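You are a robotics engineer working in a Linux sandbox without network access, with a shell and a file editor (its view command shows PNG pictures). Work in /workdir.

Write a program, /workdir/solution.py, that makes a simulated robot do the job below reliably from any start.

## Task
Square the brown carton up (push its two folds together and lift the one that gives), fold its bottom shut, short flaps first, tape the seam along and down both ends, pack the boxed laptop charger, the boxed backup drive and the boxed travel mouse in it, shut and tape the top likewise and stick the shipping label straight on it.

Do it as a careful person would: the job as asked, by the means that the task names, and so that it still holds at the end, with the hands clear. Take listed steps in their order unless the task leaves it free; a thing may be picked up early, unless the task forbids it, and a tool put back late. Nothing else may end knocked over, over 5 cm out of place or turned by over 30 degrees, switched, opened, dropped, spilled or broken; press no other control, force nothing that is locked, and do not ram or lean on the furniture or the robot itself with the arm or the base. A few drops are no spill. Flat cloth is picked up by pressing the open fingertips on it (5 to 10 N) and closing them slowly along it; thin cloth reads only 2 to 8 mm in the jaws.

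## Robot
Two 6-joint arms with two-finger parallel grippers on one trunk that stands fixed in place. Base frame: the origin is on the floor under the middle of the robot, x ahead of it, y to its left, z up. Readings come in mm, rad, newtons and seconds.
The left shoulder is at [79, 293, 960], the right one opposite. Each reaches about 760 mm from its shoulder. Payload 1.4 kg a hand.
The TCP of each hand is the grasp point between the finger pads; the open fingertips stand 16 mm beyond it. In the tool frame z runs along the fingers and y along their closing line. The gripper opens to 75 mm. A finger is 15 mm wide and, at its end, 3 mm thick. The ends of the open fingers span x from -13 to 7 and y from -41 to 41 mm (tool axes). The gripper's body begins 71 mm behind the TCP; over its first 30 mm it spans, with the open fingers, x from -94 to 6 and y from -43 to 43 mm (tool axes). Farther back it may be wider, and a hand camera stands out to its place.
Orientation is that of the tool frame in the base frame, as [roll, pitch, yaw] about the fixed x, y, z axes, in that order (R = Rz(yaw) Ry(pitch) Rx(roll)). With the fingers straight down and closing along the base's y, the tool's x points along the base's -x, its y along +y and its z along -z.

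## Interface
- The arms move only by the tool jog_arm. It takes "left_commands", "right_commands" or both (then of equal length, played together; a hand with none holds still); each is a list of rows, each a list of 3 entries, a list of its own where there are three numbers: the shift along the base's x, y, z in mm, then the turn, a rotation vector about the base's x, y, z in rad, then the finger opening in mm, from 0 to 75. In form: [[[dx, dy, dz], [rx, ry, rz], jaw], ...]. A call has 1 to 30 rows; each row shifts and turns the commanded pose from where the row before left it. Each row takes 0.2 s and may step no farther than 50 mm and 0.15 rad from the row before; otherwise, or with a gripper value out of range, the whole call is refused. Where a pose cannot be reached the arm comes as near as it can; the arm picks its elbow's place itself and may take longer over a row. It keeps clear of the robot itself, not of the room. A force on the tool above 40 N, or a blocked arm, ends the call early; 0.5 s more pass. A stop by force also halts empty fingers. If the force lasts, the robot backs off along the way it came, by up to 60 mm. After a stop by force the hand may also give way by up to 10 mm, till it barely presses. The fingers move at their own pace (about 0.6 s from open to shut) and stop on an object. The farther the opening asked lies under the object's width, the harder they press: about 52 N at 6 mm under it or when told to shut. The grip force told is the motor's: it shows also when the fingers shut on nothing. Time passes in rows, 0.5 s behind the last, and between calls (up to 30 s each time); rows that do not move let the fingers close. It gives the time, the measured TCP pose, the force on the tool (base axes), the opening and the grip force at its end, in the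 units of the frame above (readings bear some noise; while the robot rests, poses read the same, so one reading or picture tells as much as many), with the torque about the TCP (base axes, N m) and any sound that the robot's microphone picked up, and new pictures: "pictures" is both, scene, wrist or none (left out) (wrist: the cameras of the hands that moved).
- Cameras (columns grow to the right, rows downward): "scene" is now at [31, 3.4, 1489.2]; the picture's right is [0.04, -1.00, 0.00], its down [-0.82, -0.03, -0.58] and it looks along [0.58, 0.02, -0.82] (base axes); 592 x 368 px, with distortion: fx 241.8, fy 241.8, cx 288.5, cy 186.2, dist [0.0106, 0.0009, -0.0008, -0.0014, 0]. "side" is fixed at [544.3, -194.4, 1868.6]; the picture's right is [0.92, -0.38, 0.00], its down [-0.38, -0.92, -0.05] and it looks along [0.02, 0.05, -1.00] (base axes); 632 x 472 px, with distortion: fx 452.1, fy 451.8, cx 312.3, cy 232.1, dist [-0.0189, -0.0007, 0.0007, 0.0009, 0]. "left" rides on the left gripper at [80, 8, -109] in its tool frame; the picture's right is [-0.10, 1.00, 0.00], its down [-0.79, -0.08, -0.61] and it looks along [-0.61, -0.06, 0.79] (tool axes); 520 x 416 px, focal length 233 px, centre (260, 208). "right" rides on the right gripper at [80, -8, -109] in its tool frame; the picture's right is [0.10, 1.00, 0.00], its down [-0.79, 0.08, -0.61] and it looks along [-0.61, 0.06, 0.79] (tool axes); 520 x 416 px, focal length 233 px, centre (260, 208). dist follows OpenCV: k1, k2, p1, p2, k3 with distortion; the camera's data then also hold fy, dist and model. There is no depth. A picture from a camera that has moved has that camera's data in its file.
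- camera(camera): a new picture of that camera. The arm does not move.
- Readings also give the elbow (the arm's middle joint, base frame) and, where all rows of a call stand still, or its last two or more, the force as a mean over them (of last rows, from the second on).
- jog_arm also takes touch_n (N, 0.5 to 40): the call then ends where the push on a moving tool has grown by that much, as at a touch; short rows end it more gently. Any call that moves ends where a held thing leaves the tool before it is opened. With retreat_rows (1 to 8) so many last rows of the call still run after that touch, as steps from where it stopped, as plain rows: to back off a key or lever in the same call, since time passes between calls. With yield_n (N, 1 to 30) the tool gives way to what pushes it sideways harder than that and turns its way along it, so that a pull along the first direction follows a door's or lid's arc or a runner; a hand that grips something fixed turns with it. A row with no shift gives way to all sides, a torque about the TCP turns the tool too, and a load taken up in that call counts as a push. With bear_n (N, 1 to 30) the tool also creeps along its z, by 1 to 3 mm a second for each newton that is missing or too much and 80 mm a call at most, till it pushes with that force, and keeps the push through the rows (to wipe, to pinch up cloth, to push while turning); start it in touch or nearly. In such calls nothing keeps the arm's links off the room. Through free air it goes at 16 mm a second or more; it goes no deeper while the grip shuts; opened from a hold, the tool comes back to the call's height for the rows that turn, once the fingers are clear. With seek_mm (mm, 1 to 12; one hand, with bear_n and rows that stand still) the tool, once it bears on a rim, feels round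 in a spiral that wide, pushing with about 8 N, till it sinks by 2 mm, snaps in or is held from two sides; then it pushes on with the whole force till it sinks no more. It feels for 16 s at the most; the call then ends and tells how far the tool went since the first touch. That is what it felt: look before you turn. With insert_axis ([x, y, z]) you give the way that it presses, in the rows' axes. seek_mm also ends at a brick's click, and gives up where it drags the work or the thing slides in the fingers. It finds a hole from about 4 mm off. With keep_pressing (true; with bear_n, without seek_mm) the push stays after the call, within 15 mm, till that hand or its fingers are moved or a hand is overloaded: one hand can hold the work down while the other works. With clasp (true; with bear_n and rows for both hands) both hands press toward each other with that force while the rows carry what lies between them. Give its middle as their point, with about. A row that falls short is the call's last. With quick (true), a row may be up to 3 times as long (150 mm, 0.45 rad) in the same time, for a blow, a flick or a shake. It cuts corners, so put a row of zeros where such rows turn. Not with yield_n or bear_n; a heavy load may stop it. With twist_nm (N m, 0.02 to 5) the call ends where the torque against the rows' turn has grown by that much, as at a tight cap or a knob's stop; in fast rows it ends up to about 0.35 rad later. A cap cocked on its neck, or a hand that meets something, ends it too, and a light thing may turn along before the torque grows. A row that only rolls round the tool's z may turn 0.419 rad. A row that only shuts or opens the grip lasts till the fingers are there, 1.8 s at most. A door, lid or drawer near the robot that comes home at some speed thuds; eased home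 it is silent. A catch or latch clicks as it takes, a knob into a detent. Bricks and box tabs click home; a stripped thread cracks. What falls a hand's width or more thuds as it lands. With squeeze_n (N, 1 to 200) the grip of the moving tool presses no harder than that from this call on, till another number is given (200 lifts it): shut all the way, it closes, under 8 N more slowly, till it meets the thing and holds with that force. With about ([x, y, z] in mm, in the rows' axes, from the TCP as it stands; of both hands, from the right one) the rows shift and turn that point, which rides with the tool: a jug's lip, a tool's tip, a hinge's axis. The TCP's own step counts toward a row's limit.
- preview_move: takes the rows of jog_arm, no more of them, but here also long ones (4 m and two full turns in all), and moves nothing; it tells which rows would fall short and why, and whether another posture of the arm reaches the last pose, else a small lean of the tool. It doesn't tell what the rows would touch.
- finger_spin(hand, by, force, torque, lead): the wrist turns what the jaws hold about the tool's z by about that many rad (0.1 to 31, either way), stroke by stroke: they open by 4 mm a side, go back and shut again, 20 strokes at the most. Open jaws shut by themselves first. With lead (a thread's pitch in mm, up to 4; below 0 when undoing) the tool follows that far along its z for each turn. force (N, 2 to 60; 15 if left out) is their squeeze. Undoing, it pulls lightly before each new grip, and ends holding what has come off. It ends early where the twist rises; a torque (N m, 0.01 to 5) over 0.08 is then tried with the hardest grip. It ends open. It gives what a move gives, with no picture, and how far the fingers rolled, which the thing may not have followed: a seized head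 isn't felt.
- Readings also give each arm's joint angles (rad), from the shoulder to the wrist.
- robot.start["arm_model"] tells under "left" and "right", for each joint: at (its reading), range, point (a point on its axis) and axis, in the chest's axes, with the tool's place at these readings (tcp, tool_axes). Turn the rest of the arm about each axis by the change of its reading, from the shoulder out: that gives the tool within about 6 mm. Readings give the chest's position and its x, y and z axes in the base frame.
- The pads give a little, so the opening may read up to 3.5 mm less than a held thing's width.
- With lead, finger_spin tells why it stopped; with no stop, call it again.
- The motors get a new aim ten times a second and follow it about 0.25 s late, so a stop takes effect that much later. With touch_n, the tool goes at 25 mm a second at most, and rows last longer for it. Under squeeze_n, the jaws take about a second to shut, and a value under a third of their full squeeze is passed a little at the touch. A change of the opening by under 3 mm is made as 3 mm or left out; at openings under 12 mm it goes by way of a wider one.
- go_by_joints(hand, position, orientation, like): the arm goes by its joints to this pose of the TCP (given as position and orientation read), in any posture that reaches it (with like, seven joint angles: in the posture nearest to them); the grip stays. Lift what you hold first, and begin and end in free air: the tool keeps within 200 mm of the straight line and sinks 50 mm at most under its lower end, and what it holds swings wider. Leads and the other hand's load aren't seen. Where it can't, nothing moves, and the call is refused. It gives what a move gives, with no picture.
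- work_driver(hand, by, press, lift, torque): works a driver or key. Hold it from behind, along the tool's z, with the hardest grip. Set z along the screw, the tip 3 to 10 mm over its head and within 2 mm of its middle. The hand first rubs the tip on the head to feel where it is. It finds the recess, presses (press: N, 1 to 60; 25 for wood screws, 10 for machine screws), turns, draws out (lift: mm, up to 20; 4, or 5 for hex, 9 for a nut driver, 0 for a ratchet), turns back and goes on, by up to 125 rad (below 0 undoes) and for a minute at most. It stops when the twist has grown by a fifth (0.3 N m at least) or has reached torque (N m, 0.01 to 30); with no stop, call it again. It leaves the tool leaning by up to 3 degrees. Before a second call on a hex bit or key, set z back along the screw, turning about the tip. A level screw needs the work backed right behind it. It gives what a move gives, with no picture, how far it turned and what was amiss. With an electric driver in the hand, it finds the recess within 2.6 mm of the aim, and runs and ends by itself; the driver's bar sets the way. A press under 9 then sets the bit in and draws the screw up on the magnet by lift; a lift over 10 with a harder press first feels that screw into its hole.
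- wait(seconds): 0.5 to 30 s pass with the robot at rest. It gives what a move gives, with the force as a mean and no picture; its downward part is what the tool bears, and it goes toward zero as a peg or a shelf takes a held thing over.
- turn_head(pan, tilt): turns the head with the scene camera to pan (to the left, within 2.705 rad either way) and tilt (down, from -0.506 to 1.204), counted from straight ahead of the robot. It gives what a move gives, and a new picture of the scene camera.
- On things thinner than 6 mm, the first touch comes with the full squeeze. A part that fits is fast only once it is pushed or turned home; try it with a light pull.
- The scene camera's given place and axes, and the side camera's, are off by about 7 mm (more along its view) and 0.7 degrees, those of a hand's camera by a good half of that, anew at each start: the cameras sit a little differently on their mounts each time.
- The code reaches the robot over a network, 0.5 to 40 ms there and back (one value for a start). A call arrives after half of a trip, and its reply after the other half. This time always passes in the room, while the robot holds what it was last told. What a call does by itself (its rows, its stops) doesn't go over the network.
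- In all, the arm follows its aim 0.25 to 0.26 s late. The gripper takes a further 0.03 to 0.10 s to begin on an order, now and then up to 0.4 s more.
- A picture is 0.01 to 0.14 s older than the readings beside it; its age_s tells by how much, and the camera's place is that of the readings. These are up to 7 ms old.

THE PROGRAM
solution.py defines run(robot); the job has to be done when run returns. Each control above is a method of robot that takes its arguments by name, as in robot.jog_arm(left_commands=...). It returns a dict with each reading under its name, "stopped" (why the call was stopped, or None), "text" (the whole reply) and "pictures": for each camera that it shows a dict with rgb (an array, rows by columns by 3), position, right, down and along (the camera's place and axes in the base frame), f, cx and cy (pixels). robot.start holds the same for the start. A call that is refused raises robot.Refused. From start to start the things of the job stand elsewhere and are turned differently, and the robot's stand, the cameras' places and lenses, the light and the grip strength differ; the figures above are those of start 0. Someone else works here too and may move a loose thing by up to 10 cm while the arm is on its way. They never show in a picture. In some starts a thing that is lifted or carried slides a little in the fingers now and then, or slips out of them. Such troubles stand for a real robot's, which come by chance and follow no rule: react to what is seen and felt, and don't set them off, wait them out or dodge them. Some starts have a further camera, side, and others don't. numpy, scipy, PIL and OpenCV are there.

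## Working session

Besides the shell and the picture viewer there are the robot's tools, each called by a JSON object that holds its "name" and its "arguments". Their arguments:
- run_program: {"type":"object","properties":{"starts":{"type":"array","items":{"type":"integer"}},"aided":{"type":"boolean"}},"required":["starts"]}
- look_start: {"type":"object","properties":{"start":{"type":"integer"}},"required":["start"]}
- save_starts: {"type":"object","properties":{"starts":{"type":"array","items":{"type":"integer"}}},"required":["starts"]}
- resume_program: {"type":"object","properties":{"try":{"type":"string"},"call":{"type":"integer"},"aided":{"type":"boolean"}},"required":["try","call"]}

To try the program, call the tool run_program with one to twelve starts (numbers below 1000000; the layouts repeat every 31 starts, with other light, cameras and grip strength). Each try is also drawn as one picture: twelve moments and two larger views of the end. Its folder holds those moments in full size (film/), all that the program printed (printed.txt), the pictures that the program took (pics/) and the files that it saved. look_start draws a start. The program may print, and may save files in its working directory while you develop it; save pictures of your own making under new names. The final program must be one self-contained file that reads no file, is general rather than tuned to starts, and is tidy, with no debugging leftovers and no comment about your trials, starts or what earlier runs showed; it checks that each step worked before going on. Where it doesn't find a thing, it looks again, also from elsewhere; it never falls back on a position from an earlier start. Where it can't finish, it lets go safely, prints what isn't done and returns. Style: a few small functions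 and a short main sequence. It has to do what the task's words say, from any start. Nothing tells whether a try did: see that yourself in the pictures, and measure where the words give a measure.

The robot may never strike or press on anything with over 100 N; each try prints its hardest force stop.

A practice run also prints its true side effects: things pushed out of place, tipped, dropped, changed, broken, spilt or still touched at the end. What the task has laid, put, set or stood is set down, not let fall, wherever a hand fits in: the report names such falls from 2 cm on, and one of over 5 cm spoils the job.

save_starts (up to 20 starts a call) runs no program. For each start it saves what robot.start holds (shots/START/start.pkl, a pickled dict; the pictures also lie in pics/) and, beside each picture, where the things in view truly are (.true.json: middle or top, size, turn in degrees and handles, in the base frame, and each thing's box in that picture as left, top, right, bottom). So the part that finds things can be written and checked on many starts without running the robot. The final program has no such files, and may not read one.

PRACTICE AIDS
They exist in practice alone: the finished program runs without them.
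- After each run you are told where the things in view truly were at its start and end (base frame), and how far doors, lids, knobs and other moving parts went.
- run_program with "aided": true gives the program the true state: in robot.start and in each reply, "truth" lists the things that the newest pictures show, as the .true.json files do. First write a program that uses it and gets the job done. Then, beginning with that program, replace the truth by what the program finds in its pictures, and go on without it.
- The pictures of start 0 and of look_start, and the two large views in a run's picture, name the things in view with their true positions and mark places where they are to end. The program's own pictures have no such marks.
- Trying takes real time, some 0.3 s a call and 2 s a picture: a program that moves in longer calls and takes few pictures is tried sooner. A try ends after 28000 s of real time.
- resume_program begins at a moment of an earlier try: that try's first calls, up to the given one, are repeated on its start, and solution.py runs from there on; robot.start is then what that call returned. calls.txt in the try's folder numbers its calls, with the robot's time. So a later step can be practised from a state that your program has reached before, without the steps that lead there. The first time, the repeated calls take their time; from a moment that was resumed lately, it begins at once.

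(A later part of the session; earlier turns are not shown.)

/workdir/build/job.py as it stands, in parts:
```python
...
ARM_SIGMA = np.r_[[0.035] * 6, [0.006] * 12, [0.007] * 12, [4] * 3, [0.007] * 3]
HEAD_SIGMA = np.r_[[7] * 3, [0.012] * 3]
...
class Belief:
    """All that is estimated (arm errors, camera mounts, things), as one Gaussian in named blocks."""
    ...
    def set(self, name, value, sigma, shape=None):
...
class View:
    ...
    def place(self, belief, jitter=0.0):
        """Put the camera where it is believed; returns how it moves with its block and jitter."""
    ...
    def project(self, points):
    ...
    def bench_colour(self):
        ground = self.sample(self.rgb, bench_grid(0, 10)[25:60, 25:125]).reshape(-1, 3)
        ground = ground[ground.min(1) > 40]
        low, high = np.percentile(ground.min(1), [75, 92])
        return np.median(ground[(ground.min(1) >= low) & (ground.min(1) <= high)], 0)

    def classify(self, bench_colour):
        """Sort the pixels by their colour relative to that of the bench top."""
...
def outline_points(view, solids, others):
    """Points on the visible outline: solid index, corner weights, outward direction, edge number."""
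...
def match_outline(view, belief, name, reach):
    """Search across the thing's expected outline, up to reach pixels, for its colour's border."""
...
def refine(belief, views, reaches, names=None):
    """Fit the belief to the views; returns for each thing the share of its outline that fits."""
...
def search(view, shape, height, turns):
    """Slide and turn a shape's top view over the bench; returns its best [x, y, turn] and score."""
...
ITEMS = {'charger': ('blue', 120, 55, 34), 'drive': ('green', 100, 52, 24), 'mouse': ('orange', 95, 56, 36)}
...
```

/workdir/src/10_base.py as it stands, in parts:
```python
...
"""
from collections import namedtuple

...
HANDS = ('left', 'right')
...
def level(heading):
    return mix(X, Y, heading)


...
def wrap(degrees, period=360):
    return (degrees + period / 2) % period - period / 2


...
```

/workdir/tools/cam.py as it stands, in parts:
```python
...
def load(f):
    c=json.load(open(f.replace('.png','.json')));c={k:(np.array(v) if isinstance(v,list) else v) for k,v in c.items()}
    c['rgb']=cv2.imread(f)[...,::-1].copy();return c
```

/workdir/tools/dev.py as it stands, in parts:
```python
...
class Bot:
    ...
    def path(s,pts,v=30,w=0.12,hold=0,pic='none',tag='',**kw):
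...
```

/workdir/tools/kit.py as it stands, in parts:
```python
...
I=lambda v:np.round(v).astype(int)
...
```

```bash
cd /workdir; cat src/20_sight.py src/30_things.py
```

```text
# ---------------------------------------------------------------- estimating from pictures

Solid = namedtuple('Solid', 'colour corners')
ARM_SIGMA = np.r_[[0.035] * 6, [0.006] * 12, [0.007] * 12, [4] * 3, [0.007] * 3]
HEAD_SIGMA = np.r_[[7] * 3, [0.012] * 3]
JITTER = np.full(6, 0.002)


class Belief:
    """All that is estimated (arm errors, camera mounts, things), as one Gaussian in named blocks."""

    def __init__(self):
        self.mean, self.cov, self.slots, self.shapes = np.zeros(0), np.zeros((0, 0)), {}, {}

    def __getitem__(self, name):
        return self.mean[self.slots[name]]

    def set(self, name, value, sigma, shape=None):
        self.drop(name)
        self.slots[name] = len(self.mean) + np.arange(len(sigma))
        self.mean = np.r_[self.mean, np.broadcast_to(value, len(sigma))]
        self.cov = np.pad(self.cov, (0, len(sigma)))
        self.loosen(name, sigma)
        if shape:
            self.shapes[name] = shape

    def loosen(self, name, sigma):
        self.cov[self.slots[name], self.slots[name]] += np.square(sigma)

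    def drop(self, name):
        self.shapes.pop(name, None)
        gone = self.slots.pop(name, None)
        if gone is not None:
            self.mean = np.delete(self.mean, gone)
            self.cov = np.delete(np.delete(self.cov, gone, 0), gone, 1)
            self.slots = {k: v - len(gone) * (v[0] > gone[0]) for k, v in self.slots.items()}

    def solids(self, name):
        return self.shapes[name](self[name])


class View:
    """A picture, its colour classes, and where its camera is believed to be."""

    def __init__(self, camera, picture, joints=None, mount=None):
        self.camera, self.joints, self.mount = camera, joints, mount
        self.rgb = cv2.GaussianBlur(np.asarray(picture['rgb'], np.float32), (0, 0), 0.8)
        self.focal = np.array([picture['f'], picture.get('fy', picture['f'])])
        self.centre = np.array([picture['cx'], picture['cy']])
        self.dist = picture.get('dist', np.zeros(5))
        self.told = camera_pose(picture)
        self.eye, self.axes = self.told
        self.masks = {}

    def place(self, belief, jitter=0.0):
        """Put the camera where it is believed; returns how it moves with its block and jitter."""
        block = belief[self.camera]
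        if self.joints is None:
            self.eye, self.axes = self.told[0] + block[:3], rot(block[3:]) @ self.told[1]
            return np.eye(6), np.zeros((6, 6))
        basis = error_basis(self.joints)
        points, tool, axes = forward(self.camera, self.joints + basis @ block[:30] + jitter)
        self.eye = points[-1] + tool @ (self.mount[0] + block[30:33])
        self.axes = tool @ rot(block[33:]) @ self.mount[1]
        by_joint = np.vstack([np.cross(axes, self.eye - points[:6]).T, axes.T])
        return np.hstack([by_joint @ basis, np.kron(np.eye(2), tool)]), by_joint

    def project(self, points):
        local = (points - self.eye) @ self.axes
        xy = local[..., :2] / np.maximum(local[..., 2:], 1.0)
        k1, k2, p1, p2, k3 = self.dist
        r2 = np.minimum(np.square(xy).sum(-1, keepdims=True), 4)
        skew = np.array([p2, p1])
        xy = xy * (1 + r2 * (k1 + r2 * (k2 + r2 * k3)) + 2 * (xy @ skew)[..., None]) + r2 * skew
        return self.centre + self.focal * xy

    def sample(self, image, points):
        return read_at(image, self.project(points))

    def bench_colour(self):
        ground = self.sample(self.rgb, bench_grid(0, 10)[25:60, 25:125]).reshape(-1, 3)
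        ground = ground[ground.min(1) > 40]
        low, high = np.percentile(ground.min(1), [75, 92])
        return np.median(ground[(ground.min(1) >= low) & (ground.min(1) <= high)], 0)

    def classify(self, bench_colour):
        """Sort the pixels by their colour relative to that of the bench top."""
        logs = np.log((self.rgb + 4) / (bench_colour + 4))
        red, blue, light = logs[..., 0] - logs[..., 1], logs[..., 2] - logs[..., 1], logs.mean(2)
        masks = dict(
            mat=(red < -0.22) & (red > -0.65) & (abs(blue) < 0.17) & (light > -1.4),
            bench=(abs(red) < 0.09) & (abs(blue) < 0.12) & (light > -0.6),
            card=(red > 0.1) & (red < 0.36) & (blue < -0.11) & (blue > -0.42) & (light > -1.7),
            blue=(blue > 0.25) & (red < -0.15),
            green=(red < -0.5) & (blue < -0.12),
            orange=(red > 0.33) & (blue < -0.3),
            tape=(red > 0.27) & (red < 0.7) & (blue < -0.35),
            red=(red > 0.6) & (blue > -0.25),
            dark=(light < -0.85) & (abs(red) < 0.22) & (blue > -0.11) & (blue < 0.35),
            white=(light > -0.3) & (abs(red) < 0.1) & (blue > -0.05))
        self.masks = {name: mask.astype(np.float32) for name, mask in masks.items()}

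    def beside(self, colour):
        """What may lie next to the outline of a solid of this colour."""
        if colour in ('mat', 'white'):
            return self.masks['bench' if colour == 'mat' else 'dark']
        return (1 - self.masks[colour]) * (1 - self.masks['dark'])


def camera_pose(picture):
    u, _, vt = np.linalg.svd(np.column_stack([picture[k] for k in ('right', 'down', 'along')]))
    return np.array(picture['position'], float), u @ vt


def read_at(image, pixels):
    return cv2.remap(image, pixels.astype(np.float32), None, cv2.INTER_LINEAR)


def bench_grid(height, step):
    x, y = np.meshgrid(np.arange(100, 850, step), np.arange(-850, 550, step), indexing='ij')
    return np.dstack([x, y, np.full(x.shape, BENCH + height)])


def prism(colour, outline, rise):
    """A convex solid: an outline and the same outline shifted by rise."""
    return Solid(colour, np.vstack([outline, np.asarray(outline) + rise]))


def slab(colour, middle, half_a, half_b, rise):
    return prism(colour, middle + np.array([half_a + half_b, half_b - half_a,
                                            -half_a - half_b, half_a - half_b]), rise)


def faces(solid):
    """Outward normals and offsets of a solid's sides, then of its two ends."""
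    first, second = np.split(solid.corners, 2)
    along = np.roll(first, -1, 0) - first
    normals = np.vstack([np.cross(along, second - first), [np.cross(along[0], along[1])] * 2])
    on_face = np.vstack([first, first[:1], second[:1]])
    normals *= np.sign((normals * (on_face - solid.corners.mean(0))).sum(1))[:, None]
    return normals, (normals * on_face).sum(1)


def ray_depth(solid, eye, rays):
    """How far rays from the eye go before they meet the solid (inf where they miss it)."""
    normals, offsets = faces(solid)
    rate = rays @ normals.T + 1e-12
    depth = (offsets - normals @ eye) / rate
    enter, leave = np.where(rate < 0, depth, 0).max(1), np.where(rate > 0, depth, np.inf).min(1)
    return np.where(enter < leave, enter, np.inf)


def outline_edges(solid, eye):
    """Index pairs of the corners between which the solid's outline runs."""
    normals, offsets = faces(solid)
    seen = normals @ eye > offsets
    n = len(seen) - 2
    return [pair for k in range(n) for pair, other in (
        ((k, (k + 1) % n), n), ((n + k, n + (k + 1) % n), n + 1), ((k, n + k), (k - 1) % n))
        if seen[k] != seen[other]]


def outline_points(view, solids, others):
    """Points on the visible outline: solid index, corner weights, outward direction, edge number."""
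    corners = np.vstack([solid.corners for solid in solids])
    rows, first = [], 0
    for index, solid in enumerate(solids):
        for i, j in outline_edges(solid, view.eye):
            a, b = solid.corners[i], solid.corners[j]
            count = int(np.linalg.norm(b - a) / 7 + 0.5)
            if count:
                out = unit(np.cross(a - view.eye, b - view.eye))
                out *= np.sign(out @ (a - solid.corners.mean(0)))
                rows += [(index, first + i, first + j, (k + 0.5) / count, *out) for k in range(count)]
        first += len(solid.corners)
    rows = np.array(rows)
    index, i, j = rows[:, :3].astype(int).T
    weights = np.eye(first)[i] * (1 - rows[:, 3:4]) + np.eye(first)[j] * rows[:, 3:4]
    rays = weights @ corners - view.eye
    pixels = view.project(weights @ corners)
    keep = (rays @ view.axes[:, 2] > 40) & (pixels > 4).all(1)
    keep &= (pixels < np.array(view.rgb.shape[1::-1]) - 5).all(1)
    rays += rows[:, 4:] * (rays @ view.axes[:, 2:]) * 3 / view.focal[0]
    colours = np.array([solid.colour for solid in solids])[index]
    for solid in solids + others:
        depth = ray_depth(solid, view.eye, rays)
        keep &= (depth > 0.995) & (np.isinf(depth) | (colours != solid.colour))
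    return colours[keep], weights[keep], rows[keep, 4:], (i * first + j)[keep]


Match = namedtuple('Match', 'name weights pixels normals trust expected')


def match_outline(view, belief, name, reach):
    """Search across the thing's expected outline, up to reach pixels, for its colour's border."""
    solids = belief.solids(name)
    others = [solid for other in belief.shapes if other != name for solid in belief.solids(other)]
    colours, weights, outward, edge = outline_points(view, solids, others)
    if not len(edge):
        return Match(name, weights, np.zeros((0, 2)), np.zeros((0, 2)), np.zeros(0), 0)
    pixels = view.project(weights @ np.vstack([solid.corners for solid in solids]))
    normals = outward @ view.axes[:, :2]
    normals /= np.linalg.norm(normals, axis=1)[:, None]
    steps = np.arange(-reach - 3, reach + 3.1, 0.5)
    lines = pixels[:, None] + steps[:, None] * normals[:, None]
    rgb = read_at(view.rgb, lines)
    slope = np.linalg.norm(rgb[:, 7:-5] - rgb[:, 5:-7], axis=2)
    score = np.zeros_like(slope)
    for colour in set(colours):
        border = read_at(view.masks[colour], lines)[:, :-12] * read_at(view.beside(colour), lines)[:, 12:]
        score[colours == colour] = (border * slope)[colours == colour]
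    row, peak = np.arange(len(edge)), score.argmax(1).clip(1, score.shape[1] - 2)
    before, top, after = (slope[row, peak + k] for k in (-1, 0, 1))
    found = (score[row, peak] > 5) & (top >= before) & (top >= after)
    shift = steps[peak + 6] + 0.25 * (before - after) / np.minimum(before - 2 * top + after, -1e-3)
    crowd = np.bincount(edge, found)[edge]
    return Match(name, weights[found], (pixels + shift[:, None] * normals)[found], normals[found],
                 1 / (0.3 + 0.12 * crowd[found]), len(edge))


def corner_slopes(belief, name):
    """A thing's corners and their derivatives by its parameters."""
    def corners(values):
        return np.vstack([solid.corners for solid in belief.shapes[name](values)])
    here = corners(belief[name])
    return here, np.dstack([(corners(belief[name] + step) - here) / 1e-3
                            for step in 1e-3 * np.eye(len(belief[name]))])


def misfit(view, belief, key, matches, shapes):
    """The matched points' distances from the outlines (pixels), and their Jacobian."""
    by_block, by_jitter = view.place(belief, belief[key])
    errors, jacobians = [], []
    for match in matches:
        corners, slopes = shapes[match.name]
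        points = match.weights @ corners
        local = (points - view.eye) @ view.axes
        across = match.normals * view.focal / local[:, 2:]
        by_point = np.c_[across, -(across * local[:, :2]).sum(1) / local[:, 2]] @ view.axes.T
        by_camera = np.c_[-by_point, np.cross(by_point, points - view.eye)]
        jacobian = np.zeros((len(points), len(belief.mean)))
        jacobian[:, belief.slots[view.camera]] = by_camera @ by_block
        jacobian[:, belief.slots[key]] = by_camera @ by_jitter
        jacobian[:, belief.slots[match.name]] = np.einsum(
            'nk,nkp->np', by_point, np.tensordot(match.weights, slopes, 1))
        errors.append(((view.project(points) - match.pixels) * match.normals).sum(1))
        jacobians.append(jacobian)
    return np.hstack(errors), np.vstack(jacobians)


def refine(belief, views, reaches, names=None):
    """Fit the belief to the views; returns for each thing the share of its outline that fits."""
    names = names or list(belief.shapes)
    for key in range(len(views)):
        belief.set(key, 0, JITTER)
    prior, prior_info = belief.mean.copy(), np.linalg.inv(belief.cov)
    for reach in reaches:
        matches = []
        for key, view in enumerate(views):
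            view.place(belief, belief[key])
            matches.append([match_outline(view, belief, name, reach) for name in names])
        for _ in range(3):
            shapes = {name: corner_slopes(belief, name) for name in names}
            info, pull, fits = prior_info.copy(), prior_info @ (belief.mean - prior), []
            for key, view in enumerate(views):
                errors, jacobian = misfit(view, belief, key, matches[key], shapes)
                weight = np.hstack([m.trust for m in matches[key]]) / (1 + (errors / (reach / 4)) ** 2)
                weight /= max(1, reach / 4) ** 2
                info += jacobian.T @ (jacobian * weight[:, None])
                pull += jacobian.T @ (errors * weight)
                fits += np.split(abs(errors) < 1.5, np.cumsum([len(m.trust) for m in matches[key]])[:-1])
            belief.mean -= np.linalg.solve(info, pull)
    belief.cov = np.linalg.inv(info)
    for key in range(len(views)):
        belief.drop(key)
    good = np.reshape([fit.sum() for fit in fits], (len(views), -1)).sum(0)
    expected = np.array([[m.expected for m in row] for row in matches]).sum(0)
    return dict(zip(names, good / (expected + 3)))


def search(view, shape, height, turns):
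    """Slide and turn a shape's top view over the bench; returns its best [x, y, turn] and score."""
    grid, best = bench_grid(height, 5), (None, -np.inf)
    colours = {solid.colour for solid in shape(ZERO)}
    maps = {colour: view.sample(view.masks[colour], grid) for colour in colours}
    half = int(max(np.hypot(*solid.corners[:, :2].T).max() for solid in shape(ZERO)) / 5) + 6
    for angle in turns:
        score = 0
        for colour in colours:
            stamp = np.zeros((2 * half + 1,) * 2, np.float32)
            for solid in shape([0, 0, angle]):
                hull = cv2.convexHull(np.round((solid.corners[:, 1::-1] / 5 + half) * 8).astype(np.int32))
                if solid.colour == colour or stamp.any():
                    cv2.fillConvexPoly(stamp, hull, float(solid.colour == colour), shift=3)
            rim = cv2.dilate(stamp, np.ones((9, 9))) - stamp
            score = score + cv2.filter2D(maps[colour], -1, (stamp - rim) / stamp.sum(),
                                         borderType=cv2.BORDER_CONSTANT) / len(colours)
        if score.max() > best[1]:
            best = np.r_[grid.reshape(-1, 3)[score.argmax(), :2], angle], score.max()
    return best


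# ---------------------------------------------------------------- the things' shapes

ITEMS = {'charger': ('blue', 120, 55, 34), 'drive': ('green', 100, 52, 24), 'mouse': ('orange', 95, 56, 36)}
LONG, SHORT, FLAP, BOARD = 210.0, 150.0, 76.0, 3.5
WALL = 91.0


def placed(pose):
    """Origin on the bench and the two level axes of a pose [x, y, turn, ...]."""
    return on_bench(pose), level(pose[2]), level(pose[2] + 90)


def mat_shape(pose):
    origin, u, v = placed(pose)
    return [slab('mat', origin, 179.7 * u, 179.7 * v, 0.1 * Z)]


def item_shape(name, pose):
    colour, length, width, height = ITEMS[name]
    origin, u, v = placed(pose)
    return [slab(colour, origin, (length - 0.7) / 2 * u, (width - 0.7) / 2 * v, (height - 0.5) * Z)]


def flat_shape(pose):
    """The flat carton about its middle; u runs from the fold on the bench to the raised fold."""
    origin, u, v = placed(pose)
    low, high = origin - 180 * u, origin + 180 * u + 5.2 * Z
    solids = []
    for a, b, wall, rise in ((low, low + 210 * u, 45.5, BOARD), (low + 210 * u, high, 41.5, BOARD),
                             (low + BOARD * Z, high + BOARD * Z - 210 * u, 41.5, BOARD),
                             (high + BOARD * Z - 210 * u, high + BOARD * Z, 45.5, BOARD)):
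        solids.append(slab('card', (a + b) / 2, (b - a) / 2, wall * v, rise * Z))
        solids.append(slab('card', (a + b) / 2, (b - a) / 2 - 4 * u, (wall + FLAP) * v, rise * Z))
    return solids


def gun_shape(pose):
    """The tape gun on its side, about the roll's middle; u runs from the handle to the roller."""
    origin, u, v = placed(pose)
    ring = [origin + 4 * Z + 53.4 * mix(u, v, angle) for angle in range(0, 360, 20)]
    return [prism('tape', ring, 50 * Z), slab('red', origin - 127 * u - 26.5 * v + 12 * Z, 65 * u, 11.5 * v, 34 * Z)]


def feeder_shape(pose):
    """The label feeder and the label on it, about the label's middle; u runs across the label."""
    origin, u, v = placed(pose)
    return [slab('dark', origin + 26 * v, 60 * u, 59 * v, 74 * Z),
            slab('white', origin + 75 * Z, 38.5 * u, 57.5 * v, 0.1 * Z)]
```

```bash
cd /workdir; cat src/40_arms.py src/50_survey.py tools/kit.py solution.py tools/build.py
```

```text
# ---------------------------------------------------------------- moving the arms

Aim = namedtuple('Aim', 'point tool jaw force at', defaults=(None, ZERO, TIP))
Aim.__doc__ = 'The tool point at goes to point and exerts force there; jaw None leaves the grip.'
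GIVE = 0.09
REST = np.array([0.0, -0.35, 1.75, 0.55, 1.57, 0.0])


def tcp_of(aim):
    return aim.point - aim.tool @ aim.at


def between(a, b, share):
    start = tcp_of(a) + a.tool @ b.at
    return Aim(start + share * (b.point - start), rot(share * rotvec(b.tool @ a.tool.T)) @ a.tool,
               b.jaw, a.force + share * (b.force - a.force), b.at)


class Bot:
    """The robot, with its arms' errors taken out as far as the pictures have shown them."""

    def __init__(self, robot):
        self.robot, self.reply, self.belief = robot, robot.start, Belief()
        self.belief.set('scene', 0, HEAD_SIGMA)
        self.mounts, self.sent, self.aims, self.bench_colours = {}, {}, {}, {}
        self.jaws = dict.fromkeys(HANDS, 75.0)
        self.loads = dict.fromkeys(HANDS, (0.0, ZERO))
        for hand in HANDS:
            self.belief.set(hand, 0, ARM_SIGMA)
            self.take_up(hand)
            (tcp, tool), (eye, axes) = self.sent[hand], camera_pose(robot.start['pictures'][hand])
            self.mounts[hand] = tool.T @ (eye - tcp), tool.T @ axes

    def take_up(self, hand):
        """Go on from where the hand has got to."""
        self.sent[hand] = (np.array(self.reply[hand + '_position'], float),
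                           Rotation.from_euler('xyz', self.reply[hand + '_orientation']).as_matrix())
        self.aims[hand] = self.where(hand)

    def readings(self, hand):
        return np.delete(self.reply[hand + '_joint angles'], 2)

    def joints(self, hand):
        """The joint readings, less what the links give under load."""
        return self.readings(hand) - GIVE * (inverse(hand, *self.sent[hand])[0] - self.readings(hand))

    def error(self, hand, joints):
        return error_basis(joints) @ self.belief[hand][:30]

    def where(self, hand, at=TIP):
        joints = self.joints(hand)
        points, tool, _ = forward(hand, joints + self.error(hand, joints))
        return Aim(points[-1] + tool @ at, tool, at=at)

    def gap(self, hand):
        return self.reply[hand + '_finger_gap']

    def force(self, hand):
        return np.array(self.reply.get(hand + '_mean force', self.reply[hand + '_contact_force']))

    def shifted(self, hand, shift=ZERO, **changes):
        return self.aims[hand]._replace(point=self.aims[hand].point + shift, **{'jaw': None, **changes})

    def command(self, hand, aim):
        """The joint command that brings the true tool to the aim, bearing its force and load."""
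        joints = inverse(hand, tcp_of(aim), aim.tool)[0]
        points, _, axes = forward(hand, joints)
        weight, middle = self.loads[hand]
        moments = (np.cross(aim.point - points[:6], aim.force)
                   + np.cross(tcp_of(aim) + aim.tool @ middle - points[:6], weight * Z))
        return joints - self.error(hand, joints) + (1 + GIVE) * (axes * moments).sum(1) / STIFFNESS

    def move(self, speed=25, swing=0.11, hold=1, **paths):
        """Move the named hands in step, on straight lines through an aim or a list of aims."""
        paths = {hand: path if isinstance(path, list) else [path] for hand, path in paths.items()}
        steps = {hand: [] for hand in paths}
        for stage in zip(*paths.values()):
            legs = [(hand, self.aims[hand], goal) for hand, goal in zip(paths, stage)]
            count = int(max(max(np.linalg.norm(b.point - between(a, b, 0).point) / speed,
                                np.linalg.norm(rotvec(b.tool @ a.tool.T)) / swing,
                                np.linalg.norm(b.force - a.force) / 4) for _, a, b in legs) + 0.999) or 1
            for hand, a, b in legs:
                steps[hand] += [(self.command(hand, between(a, b, (k + 1) / count)), b.jaw) for k in range(count)]
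                self.aims[hand] = b
        self.play(steps, hold)

    def travel(self, hold=1, **goals):
        """Move the named hands through free air by their joints, to aims or joint angles."""
        legs = {}
        for hand, goal in goals.items():
            if not isinstance(goal, Aim):
                points, tool, _ = forward(hand, goal)
                goal = Aim(points[-1] + tool @ TIP, tool)
            legs[hand] = inverse(hand, *self.sent[hand])[0], self.command(hand, goal), goal.jaw
            self.aims[hand] = goal
        count = int(max(abs(b - a) @ [9, 6, 6, 5, 5, 4] for a, b, _ in legs.values()) * 0.8) + 2
        shares = (1 - np.cos(np.pi * np.arange(1, count + 1) / count)) / 4 + np.arange(1, count + 1) / count / 2
        self.play({hand: [(a + share * (b - a), jaw) for share in shares]
                   for hand, (a, b, jaw) in legs.items()}, hold)

    def grip(self, hand, jaw):
        self.move(hold=3, **{hand: self.shifted(hand, jaw=jaw)})
        return self.gap(hand)

    def play(self, steps, hold):
        """Send joint commands as rows; a call that is cut short is a trouble."""
        rows = {hand: [] for hand in steps}
        for stage in zip(*steps.values()):
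            changes = {}
            for hand, (joints, jaw) in zip(steps, stage):
                points, tool, _ = forward(hand, np.clip(joints, JOINT_MIN + [0, 0, 0.15, 0, 0, 0] + 0.005,
                                                        JOINT_MAX - 0.005))
                changes[hand] = points[-1] - self.sent[hand][0], rotvec(tool @ self.sent[hand][1].T)
                self.sent[hand] = points[-1], tool
                self.jaws[hand] = self.jaws[hand] if jaw is None else float(jaw)
            parts = int(max(max(np.linalg.norm(shift) / 49, np.linalg.norm(spin) / 0.147)
                            for shift, spin in changes.values())) + 1
            for hand, (shift, spin) in changes.items():
                rows[hand] += [[(shift / parts).tolist(), (spin / parts).tolist(), self.jaws[hand]]] * parts
        for hand in rows:
            rows[hand] += [[[0, 0, 0], [0, 0, 0], self.jaws[hand]]] * hold
        for first in range(0, len(rows[hand]), 30):
            self.reply = self.robot.jog_arm(
                pictures='none', **{hand + '_commands': rows[hand][first:first + 30] for hand in rows})
            if self.reply['stopped'] or 'out of reach' in self.reply['text']:
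                for hand in rows:
                    self.take_up(hand)
                raise Trouble(self.reply['stopped'] or 'a pose is out of reach')

    def snap(self, camera):
        picture = self.robot.camera(camera=camera)['pictures'][camera]
        if camera == 'scene':
            view = View(camera, picture)
        else:
            view = View(camera, picture, self.joints(camera), self.mounts[camera])
        view.place(self.belief)
        if camera in self.bench_colours:
            view.classify(self.bench_colours[camera])
        return view


# ---------------------------------------------------------------- finding things

LOOKOUTS = {
    'left': [[-0.03, 0.17, 2.35, -0.34, 1.0, -1.58], [0.64, 0.64, 1.41, 0.59, 0.81, -1.64],
             [0.65, 1.04, 0.84, 0.46, 1.23, 0.03], [1.21, 0.63, 1.3, 1.11, 2.16, -1.3],
             [0.98, 1.06, 0.77, 0.91, 2.31, -1.88], [1.0, 1.0, 0.81, 1.01, 2.31, 1.01],
             [0.66, 0.42, 1.81, 0.23, 1.72, 1.69], [0.4, -0.5, 2.54, 0.35, 1.58, 0.11],
             [0.03, 0.64, 1.8, 1.19, 0.57, 1.04]],
    'right': [[0.24, 0.37, 1.76, 0.7, 1.55, 0.54], [0.57, 1.12, 0.78, 1.3, 0.82, 0.99],
              [0.09, 0.38, 1.93, 0.4, 0.84, 1.42], [0.79, 0.51, 1.96, -0.41, 2.04, 1.45],
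              [-0.49, -0.04, 2.5, -0.18, 1.44, 0.9], [-0.36, -0.24, 2.64, 0.09, 0.91, -0.82],
              [0.2, 0.77, 1.14, 1.11, 0.85, -1.86], [-0.37, 0.2, 1.89, 1.07, 1.54, -1.78],
              [0.94, 0.85, 1.26, 0.44, 2.17, -1.37]]}


def look_around(bot):
    """Pictures from the head, and from each hand in postures that span its joints."""
    bot.travel(left=REST, right=REST)
    views = [bot.snap('scene')]
    for hand in HANDS:
        for joints in LOOKOUTS[hand]:
            bot.travel(hold=2, **{hand: np.array(joints)})
            views.append(bot.snap(hand))
        bot.travel(**{hand: REST})
    return views
"dev harness: logging, truth, checkpoints"
import sys,os,glob,pickle,time,traceback
sys.path[:0]=['/workdir/build']
import job
from job import *
np.set_printoptions(precision=1,suppress=True,linewidth=200)
def log(*a):
    with open('log.txt','a') as f: print(*a,file=f)
I=lambda v:np.round(v).astype(int)
class Proxy:
    def __init__(s,robot): s.r=robot;s.start=robot.start;s.Refused=robot.Refused;s.calls=0;s.truth={};s.seen=set();s.note(robot.start)
    def note(s,r):
        if r.get('truth'): s.seen={t['name'] for t in r['truth']}
        for t in r.get('truth') or []: s.truth[t['name']]=t
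    def __getattr__(s,n):
        def f(**k): r=getattr(s.r,n)(**k);s.calls+=1;s.note(r);return r
        return f
class Dev(Bot):
    def play(s,steps,hold,**k):
        q0={h:s.readings(h) for h in steps}
        try: Bot.play(s,steps,hold,**k)
        except Trouble as e: log('  TROUBLE',str(e)[:100],[I(s.where(h).point) for h in steps]);raise
        fr=[f for f in traceback.extract_stack() if f.name not in('play','move','travel','grip')][-1]
        for h in steps:
            a=s.aims[h];w=s.where(h,a.at);q,m=inverse(h,tcp_of(a),a.tool)
            log('%s:%d'%(fr.name[:9],fr.lineno),'%.0f'%s.reply['time'],h[0],I(w.point),'e',I(w.point-a.point),I(np.degrees(rotvec(w.tool@a.tool.T))),'F',I(s.force(h)),'g%.0f'%s.gap(h),'!!%d'%m if m<3 else '')
            with open('q.txt','a') as f: print(int(h=='left'),*inverse(h,*s.sent[h])[0],*s.readings(h),*steps[h][max(0,len(steps[h])-3)][0],*q0[h],np.linalg.norm(a.force),hold,file=f)
    def snap(s,c):
        v=Bot.snap(s,c);return v
    def mark(s,name):
        s.reply=s.robot.wait(seconds=0.5);d={k:v for k,v in s.__dict__.items() if k not in('robot','reply')}
        pickle.dump((d,s.robot.calls,s.robot.truth,[s.reply[h+'_position'] for h in HANDS]),open('mark_%.1f.pkl'%s.reply['time'],'wb'));log('MARK',name,'call',s.robot.calls,'t',s.reply['time'])
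    def show(s,tag='',cam='side'):
        r=s.robot.camera(camera=cam if cam in s.robot.start['pictures'] or s.has_side else 'scene');T=s.robot.truth;t=T.get('brown carton')
        if t: log('   >',tag,I(t['centre']),'yaw',t['yaw'],'tilt',t.get('tilt'),'old'*('brown carton' not in s.robot.seen),' '.join('%s=%s'%(''.join(w[0] for w in n.split()[2:]),t['now']) for n,t in sorted(T.items()) if 'now' in t and n in s.robot.seen and 'back wall' not in n and 'right wall' not in n and abs(t['now'])>1.5),[n for n in s.robot.seen if 'tape' in n and n!='red tape gun'] or '')
def begin(robot):
    p=Proxy(robot);st=robot.start
    if st['time']>0:
        for f in sorted(sum((glob.glob('/workdir/runs/*/mark_%.1f.pkl'%(st['time']+d)) for d in(0,-.1,-.2,.1)),[]))[::-1]:
            d,n,T,pos=pickle.load(open(f,'rb'))
            if all(np.abs(np.array(x)-st[h+'_position']).max()<.3 for h,x in zip(HANDS,pos)):
                b=Dev.__new__(Dev);b.__dict__.update(d);b.robot=p;b.reply=st;p.calls=n;p.truth={**T,**p.truth};return b
        raise SystemExit('NO STATE')
    b=Dev(p);b.has_side='side' in st['pictures'];return b
import sys; sys.path.insert(0,'/workdir/tools')
from kit import *
def run(robot):
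    b=begin(robot);views=look_around(b)
    for v in views: v.rgb=v.rgb.astype(np.float16)
    pickle.dump((views,b.mounts,b.robot.truth),open('views.pkl','wb'));b.mark('looked')
import glob
src=''.join(open(f).read() for f in sorted(glob.glob('/workdir/src/*.py')))
open('/workdir/build/job.py','w').write(src)
```

```bash
cd /workdir; python3 tools/build.py; cat > /tmp/t0.py <<'E'
import sys;sys.path.insert(0,'/workdir/tools')
from kit import *
v,m,T=pickle.load(open('/workdir/runs/031_start1/views.pkl','rb'))
for n,t in T.items(): print(n,{k:x for k,x in t.items() if k not in('name','box')})
E
python3 /tmp/t0.py | cut -c1-220
```

```text
brown carton {'centre': [450.0, -115.0, 742.0], 'size': [210.0, 91.0, 4.0], 'yaw': -90.0, 'tilt': 0, 'foot_top_z': [740.0, 743.0]}
boxed laptop charger {'centre': [350.0, 186.0, 757.0], 'size': [120.0, 55.0, 34.0], 'yaw': 62.0, 'tilt': 0, 'foot_top_z': [740.0, 774.0]}
brown carton inside {'top': [410.0, -115.0, 818.0], 'size': [198.0, 138.0], 'yaw': -90.0}
boxed backup drive {'centre': [489.0, 132.0, 752.0], 'size': [100.0, 52.0, 24.0], 'yaw': -122.0, 'tilt': 0, 'foot_top_z': [740.0, 764.0]}
boxed travel mouse {'centre': [402.0, 323.0, 758.0], 'size': [95.0, 56.0, 36.0], 'yaw': 32.0, 'tilt': 0, 'foot_top_z': [740.0, 776.0]}
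shipping label {'centre': [614.0, 120.0, 815.0], 'size': [76.0, 114.0, 0.0], 'yaw': -90.0, 'tilt': 0, 'foot_top_z': [814.0, 816.0]}
brown carton left bottom flap {'centre': [370.0, -85.0, 748.0], 'handles': [[340.0, -109.0, 749.0]], 'moves': 'turns', 'axis': [0.0, -1.0, 0.03], 'pivot': [408.0, -85.0, 748.0], 'now': 0.0, 'shut_open': [90.0, 0.0]}
brown carton front bottom flap {'centre': [366.0, -115.0, 742.0], 'handles': [[336.0, -81.0, 742.0]], 'moves': 'turns', 'axis': [0.0, 1.0, 0.0], 'pivot': [404.0, -115.0, 742.0], 'now': 0.0, 'shut_open': [90.0, 0.0]}
brown carton left wall {'centre': [450.0, -85.0, 748.0], 'moves': 'turns', 'axis': [-1.0, 0.0, 0.0], 'pivot': [450.0, -160.0, 749.0], 'now': 2.0, 'shut_open': [90.0, 0.0]}
brown carton back bottom flap {'centre': [366.0, -265.0, 751.0], 'handles': [[336.0, -299.0, 751.0]], 'moves': 'turns', 'axis': [0.0, -1.0, 0.0], 'pivot': [404.0, -265.0, 751.0], 'now': 0.0, 'shut_open': [90.0, 0.0]}
brown carton back wall {'centre': [450.0, -265.0, 751.0], 'moves': 'turns', 'axis': [-1.0, 0.0, 0.0], 'pivot': [450.0, -370.0, 749.0], 'now': 178.0, 'shut_open': [90.0, 0.0]}
brown carton left top flap {'centre': [530.0, -85.0, 748.0], 'handles': [[560.0, -85.0, 748.0]], 'moves': 'turns', 'axis': [0.0, 1.0, -0.03], 'pivot': [492.0, -85.0, 748.0], 'now': 0.0, 'shut_open': [90.0, 0.0]}
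brown carton front top flap {'centre': [534.0, -115.0, 742.0], 'handles': [[564.0, -115.0, 742.0]], 'moves': 'turns', 'axis': [0.0, -1.0, 0.0], 'pivot': [496.0, -115.0, 742.0], 'now': 0.0, 'shut_open': [90.0, 0.0]}
brown carton back top flap {'centre': [534.0, -265.0, 751.0], 'handles': [[564.0, -265.0, 751.0]], 'moves': 'turns', 'axis': [0.0, 1.0, 0.0], 'pivot': [496.0, -265.0, 751.0], 'now': 0.0, 'shut_open': [90.0, 0.0]}
label feeder {'centre': [640.0, 120.0, 777.0], 'size': [120.0, 118.0, 75.0], 'yaw': -90.0, 'tilt': 0, 'foot_top_z': [740.0, 815.0]}
teal staff t-shirt {'centre': [792.0, 332.0, 784.0], 'corners': [[876.0, 231.0, 742.0], [855.0, 408.0, 801.0], [702.0, 403.0, 743.0], [728.0, 185.0, 747.0]], 'top_z': 884.0, 'own_corners': [[698.0, 324.0, 743.0], [802.0,
carton leaflet {'centre': [840.0, -190.0, 873.0], 'size': [420.0, 193.0, 265.0], 'yaw': -90.0, 'tilt': 0, 'foot_top_z': [740.0, 1005.0]}
red tape gun {'centre': [479.0, -500.0, 769.0], 'size': [307.0, 125.0, 58.0], 'yaw': 0.0, 'tilt': 0, 'foot_top_z': [740.0, 798.0], 'handles': [[386.0, -517.0, 769.0]]}
brown carton right bottom flap {'centre': [370.0, -295.0, 744.0], 'handles': [[340.0, -271.0, 744.0]], 'moves': 'turns', 'axis': [0.0, 1.0, -0.03], 'pivot': [408.0, -295.0, 744.0], 'now': -0.0, 'shut_open': [90.0, 0.0]}
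brown carton right wall {'centre': [450.0, -295.0, 744.0], 'moves': 'turns', 'axis': [-1.0, 0.0, 0.0], 'pivot': [450.0, -220.0, 743.0], 'now': 2.0, 'shut_open': [90.0, 0.0]}
brown carton right top flap {'centre': [530.0, -295.0, 744.0], 'handles': [[560.0, -295.0, 744.0]], 'moves': 'turns', 'axis': [0.0, -1.0, 0.03], 'pivot': [492.0, -295.0, 744.0], 'now': -0.0, 'shut_open': [90.0, 0.0]}
```

```bash
cd /workdir; cat >> src/50_survey.py <<'E'


SOUGHT = {
    'mat': (mat_shape, 0, range(-45, 45, 3)),
    'flat': (flat_shape, 8, range(-180, 0, 3)),
    'gun': (gun_shape, 45, range(-180, 180, 6)),
    'feeder': (feeder_shape, 75, range(-180, 180, 6)),
    **{name: (partial(item_shape, name), size[3] * 0.7, range(0, 180, 8)) for name, size in ITEMS.items()}}


def find(bot, view, name):
    """Search a picture of the head's camera for a thing, and believe it to be there."""
    shape, height, turns = SOUGHT[name]
    pose, score = search(view, shape, height, turns)
    bot.belief.set(name, pose, [10, 10, 6], shape)
    return score


def survey(bot, views):
    for camera in ('scene',) + HANDS:
        bot.bench_colours[camera] = np.median([v.bench_colour() for v in views if v.camera == camera], 0)
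    for view in views:
        view.classify(bot.bench_colours[view.camera])
    scores = {name: find(bot, views[0], name) for name in SOUGHT}
    return scores, refine(bot.belief, views, (32, 24, 16, 10, 6, 4, 4))
E
sed -i 's/^from collections import namedtuple/from collections import namedtuple\nfrom functools import partial/' src/10_base.py
cat > tools/off.py <<'E'
"offline helpers"
import sys;sys.path.insert(0,'/workdir/tools')
from kit import *
class Fake: pass
def load(run):
    v,m,T=pickle.load(open(run+'/views.pkl','rb'));b=Fake();b.belief=Belief();b.belief.set('scene',0,HEAD_SIGMA);b.bench_colours={};b.mounts=m
    for h in HANDS:b.belief.set(h,0,ARM_SIGMA)
    for x in v:x.rgb=x.rgb.astype(np.float32)
    return b,v,T
def truths(T):
    o={}
    for n,k in(('charger','boxed laptop charger'),('drive','boxed backup drive'),('mouse','boxed travel mouse'),('feeder','shipping label')):
        if k in T:o[n]=np.r_[T[k]['centre'][:2],T[k]['yaw']]
    if 'brown carton' in T:t=T['brown carton'];o['flat']=np.r_[(t['centre']+75*level(t['yaw']))[:2],t['yaw']]
    if 'red tape gun' in T:t=T['red tape gun'];o['gun']=np.r_[(t['centre']+38.5*level(t['yaw'])+9.5*level(t['yaw']+90))[:2],t['yaw']]
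    return o
def errs(belief,T):
    s=''
    for n,t in truths(T).items():
        if n in belief.slots:
            e=belief[n][:3]-t;e[2]=wrap(e[2],360 if n in('gun','feeder') else 180);s+=' %s %s'%(n[:2],e)
    return s
def draw(view,belief,names=None,reach=None,scale=1):
    img=cv2.resize(np.clip(view.rgb,0,255).astype(np.uint8),None,fx=scale,fy=scale,interpolation=cv2.INTER_CUBIC);view.place(belief)
    for n in names or belief.shapes:
        solids=belief.solids(n);others=[s for o in belief.shapes if o!=n for s in belief.solids(o)]
        r=outline_points(view,solids,others)
        for p in view.project(r[1]@np.vstack([s.corners for s in solids])):cv2.circle(img,tuple(I((p+.5)*scale-.5).tolist()),1 if scale>1 else 0,(255,0,255),-1)
        if reach:
            for p in match_outline(view,belief,n,reach).pixels:cv2.circle(img,tuple(I((p+.5)*scale-.5).tolist()),1 if scale>1 else 0,(0,255,255),-1)
    return img
def sheet(imgs,cols,out='/workdir/v/g.png',scale=1):
    h=max(i.shape[0] for i in imgs);w=max(i.shape[1] for i in imgs);S=np.zeros((h*((len(imgs)+cols-1)//cols),w*cols,3),np.uint8)
    for k,i in enumerate(imgs):S[k//cols*h:k//cols*h+i.shape[0],k%cols*w:k%cols*w+i.shape[1]]=i
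    cv2.imwrite(out,cv2.resize(S,None,fx=scale,fy=scale,interpolation=cv2.INTER_AREA)[...,::-1])
E
cat > /tmp/t1.py <<'E'
import sys;sys.path.insert(0,'/workdir/tools')
from off import *
for r in sorted(glob.glob('/workdir/runs/031_*')):
    b,v,T=load(r);t=time.time();sc,fit=survey(b,v)
    print(r[-7:],'%.1fs'%(time.time()-t),I(100*np.array(list(sc.values()))),I(100*np.array(list(fit.values()))),errs(b.belief,T))
E
python3 tools/build.py; python3 /tmp/t1.py
```

```text
_start1 5.8s [43 95 48 70 86  9 62] [72 59 49 25 56 42 48]  ch [11.9 -0.4  0.2] dr [12.3 -1.7 -0.7] mo [12.6 -0.3  0.2] fe [ 12.7  -2.4 179.4] fl [10.2 -1.  -0.4] gu [ 6.3  0.1 -1. ]
start13 5.7s [36 93 49 63 78  1 63] [75 56 49 24 71  4 40]  ch [ 0.5  0.1 -0.3] dr [-48.3 -18.   55.4] mo [ 3.4  0.6 -0.2] fe [  2.7  -2.3 179.2] fl [-1.5 -0.8 -1.1] gu [-7.4 -0.7 -0.9]
start17 5.7s [45 91 52 63 35 13 64] [71 65 54  9 54 48 21]  ch [  1.4 -10.8  -2. ] dr [  1.1 -14.6  -1.8] mo [ 173.3 -751.    18.6] fe [ -0.  -19.2 177.7] fl [-10.4 -13.3  -1.7] gu [-21.8 -15.1  -0.6]
_start2 5.6s [37 93 49 63 61 23 64] [73 59 47 45 26  9 15]  ch [-35.4  -6.1  -0.6] dr [-25.5   4.7 -29.8] mo [ 174.7 -819.6   56.2] fe [-5.8 -0.7 -0.3] fl [-7.1  0.4 -0.7] gu [-9.5  1.8  2.4]
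start22 5.6s [30 93 23 42 83 52 66] [72 60  5 35 65 52 57]  ch [-1.4 -4.5 -0.5] dr [-3.1 -5.3 -0.6] mo [-0.  -5.9 -0.5] fe [-3.5 -5.9 -0.4] fl [-4.1 -1.7 -1.3] gu [ 330.6  676.6 -118.4]
start27 5.5s [37 93 47 71 41 48 74] [75 60 53 19 64 57 51]  ch [-0.6 10.2  1.4] dr [-1.3 11.4  1. ] mo [-3.   9.7  0.7] fe [  -0.6   12.9 -179.3] fl [ 3.7 11.1  0.5] gu [ 8.1 15.2  2.8]
_start4 5.4s [36 94 50 66 94 14 67] [53 63 51 44 70 12 26]  ch [ 2.3  2.6 -0.1] dr [ -9.5 -13.9 -29.3] mo [ 154.8 -831.5  -83.1] fe [2.2 2.2 0.3] fl [ 0.2  1.2 -0.6] gu [-0.5  1.9  1. ]
_start8 5.4s [48 95 52 63 82 12 71] [71 63 46 28 67 44 49]  ch [-4.5 10.6  0.9] dr [-3.6 12.7  1.2] mo [-7.7 11.8  0.8] fe [  58.2   25.6 -177.1] fl [ 2.2 11.9  0.7] gu [ 7.5 17.8  2.3]
```

```bash
cd /workdir; cat >> tools/off.py <<'E'
PAL=dict(mat=(0,110,60),bench=(200,200,200),card=(160,120,70),blue=(0,80,255),green=(0,255,0),orange=(255,160,0),tape=(255,255,0),red=(255,0,0),dark=(60,60,90),white=(255,255,255))
def classes(view):
    img=np.zeros(view.rgb.shape,np.uint8)
    for n,m in view.masks.items(): img[m>0]=PAL.get(n,(255,0,255))
    return img
E
cat > /tmp/t2.py <<'E'
import sys;sys.path.insert(0,'/workdir/tools')
from off import *
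im=[]
for s in (1,13,2):
    b,v,T=load('/workdir/runs/031_start%d'%s);sc,fit=survey(b,v)
    im+=[draw(v[0],b.belief),classes(v[0])]
sheet(im,2,scale=1.25)
E
python3 /tmp/t2.py
```

```text
(no output)
```

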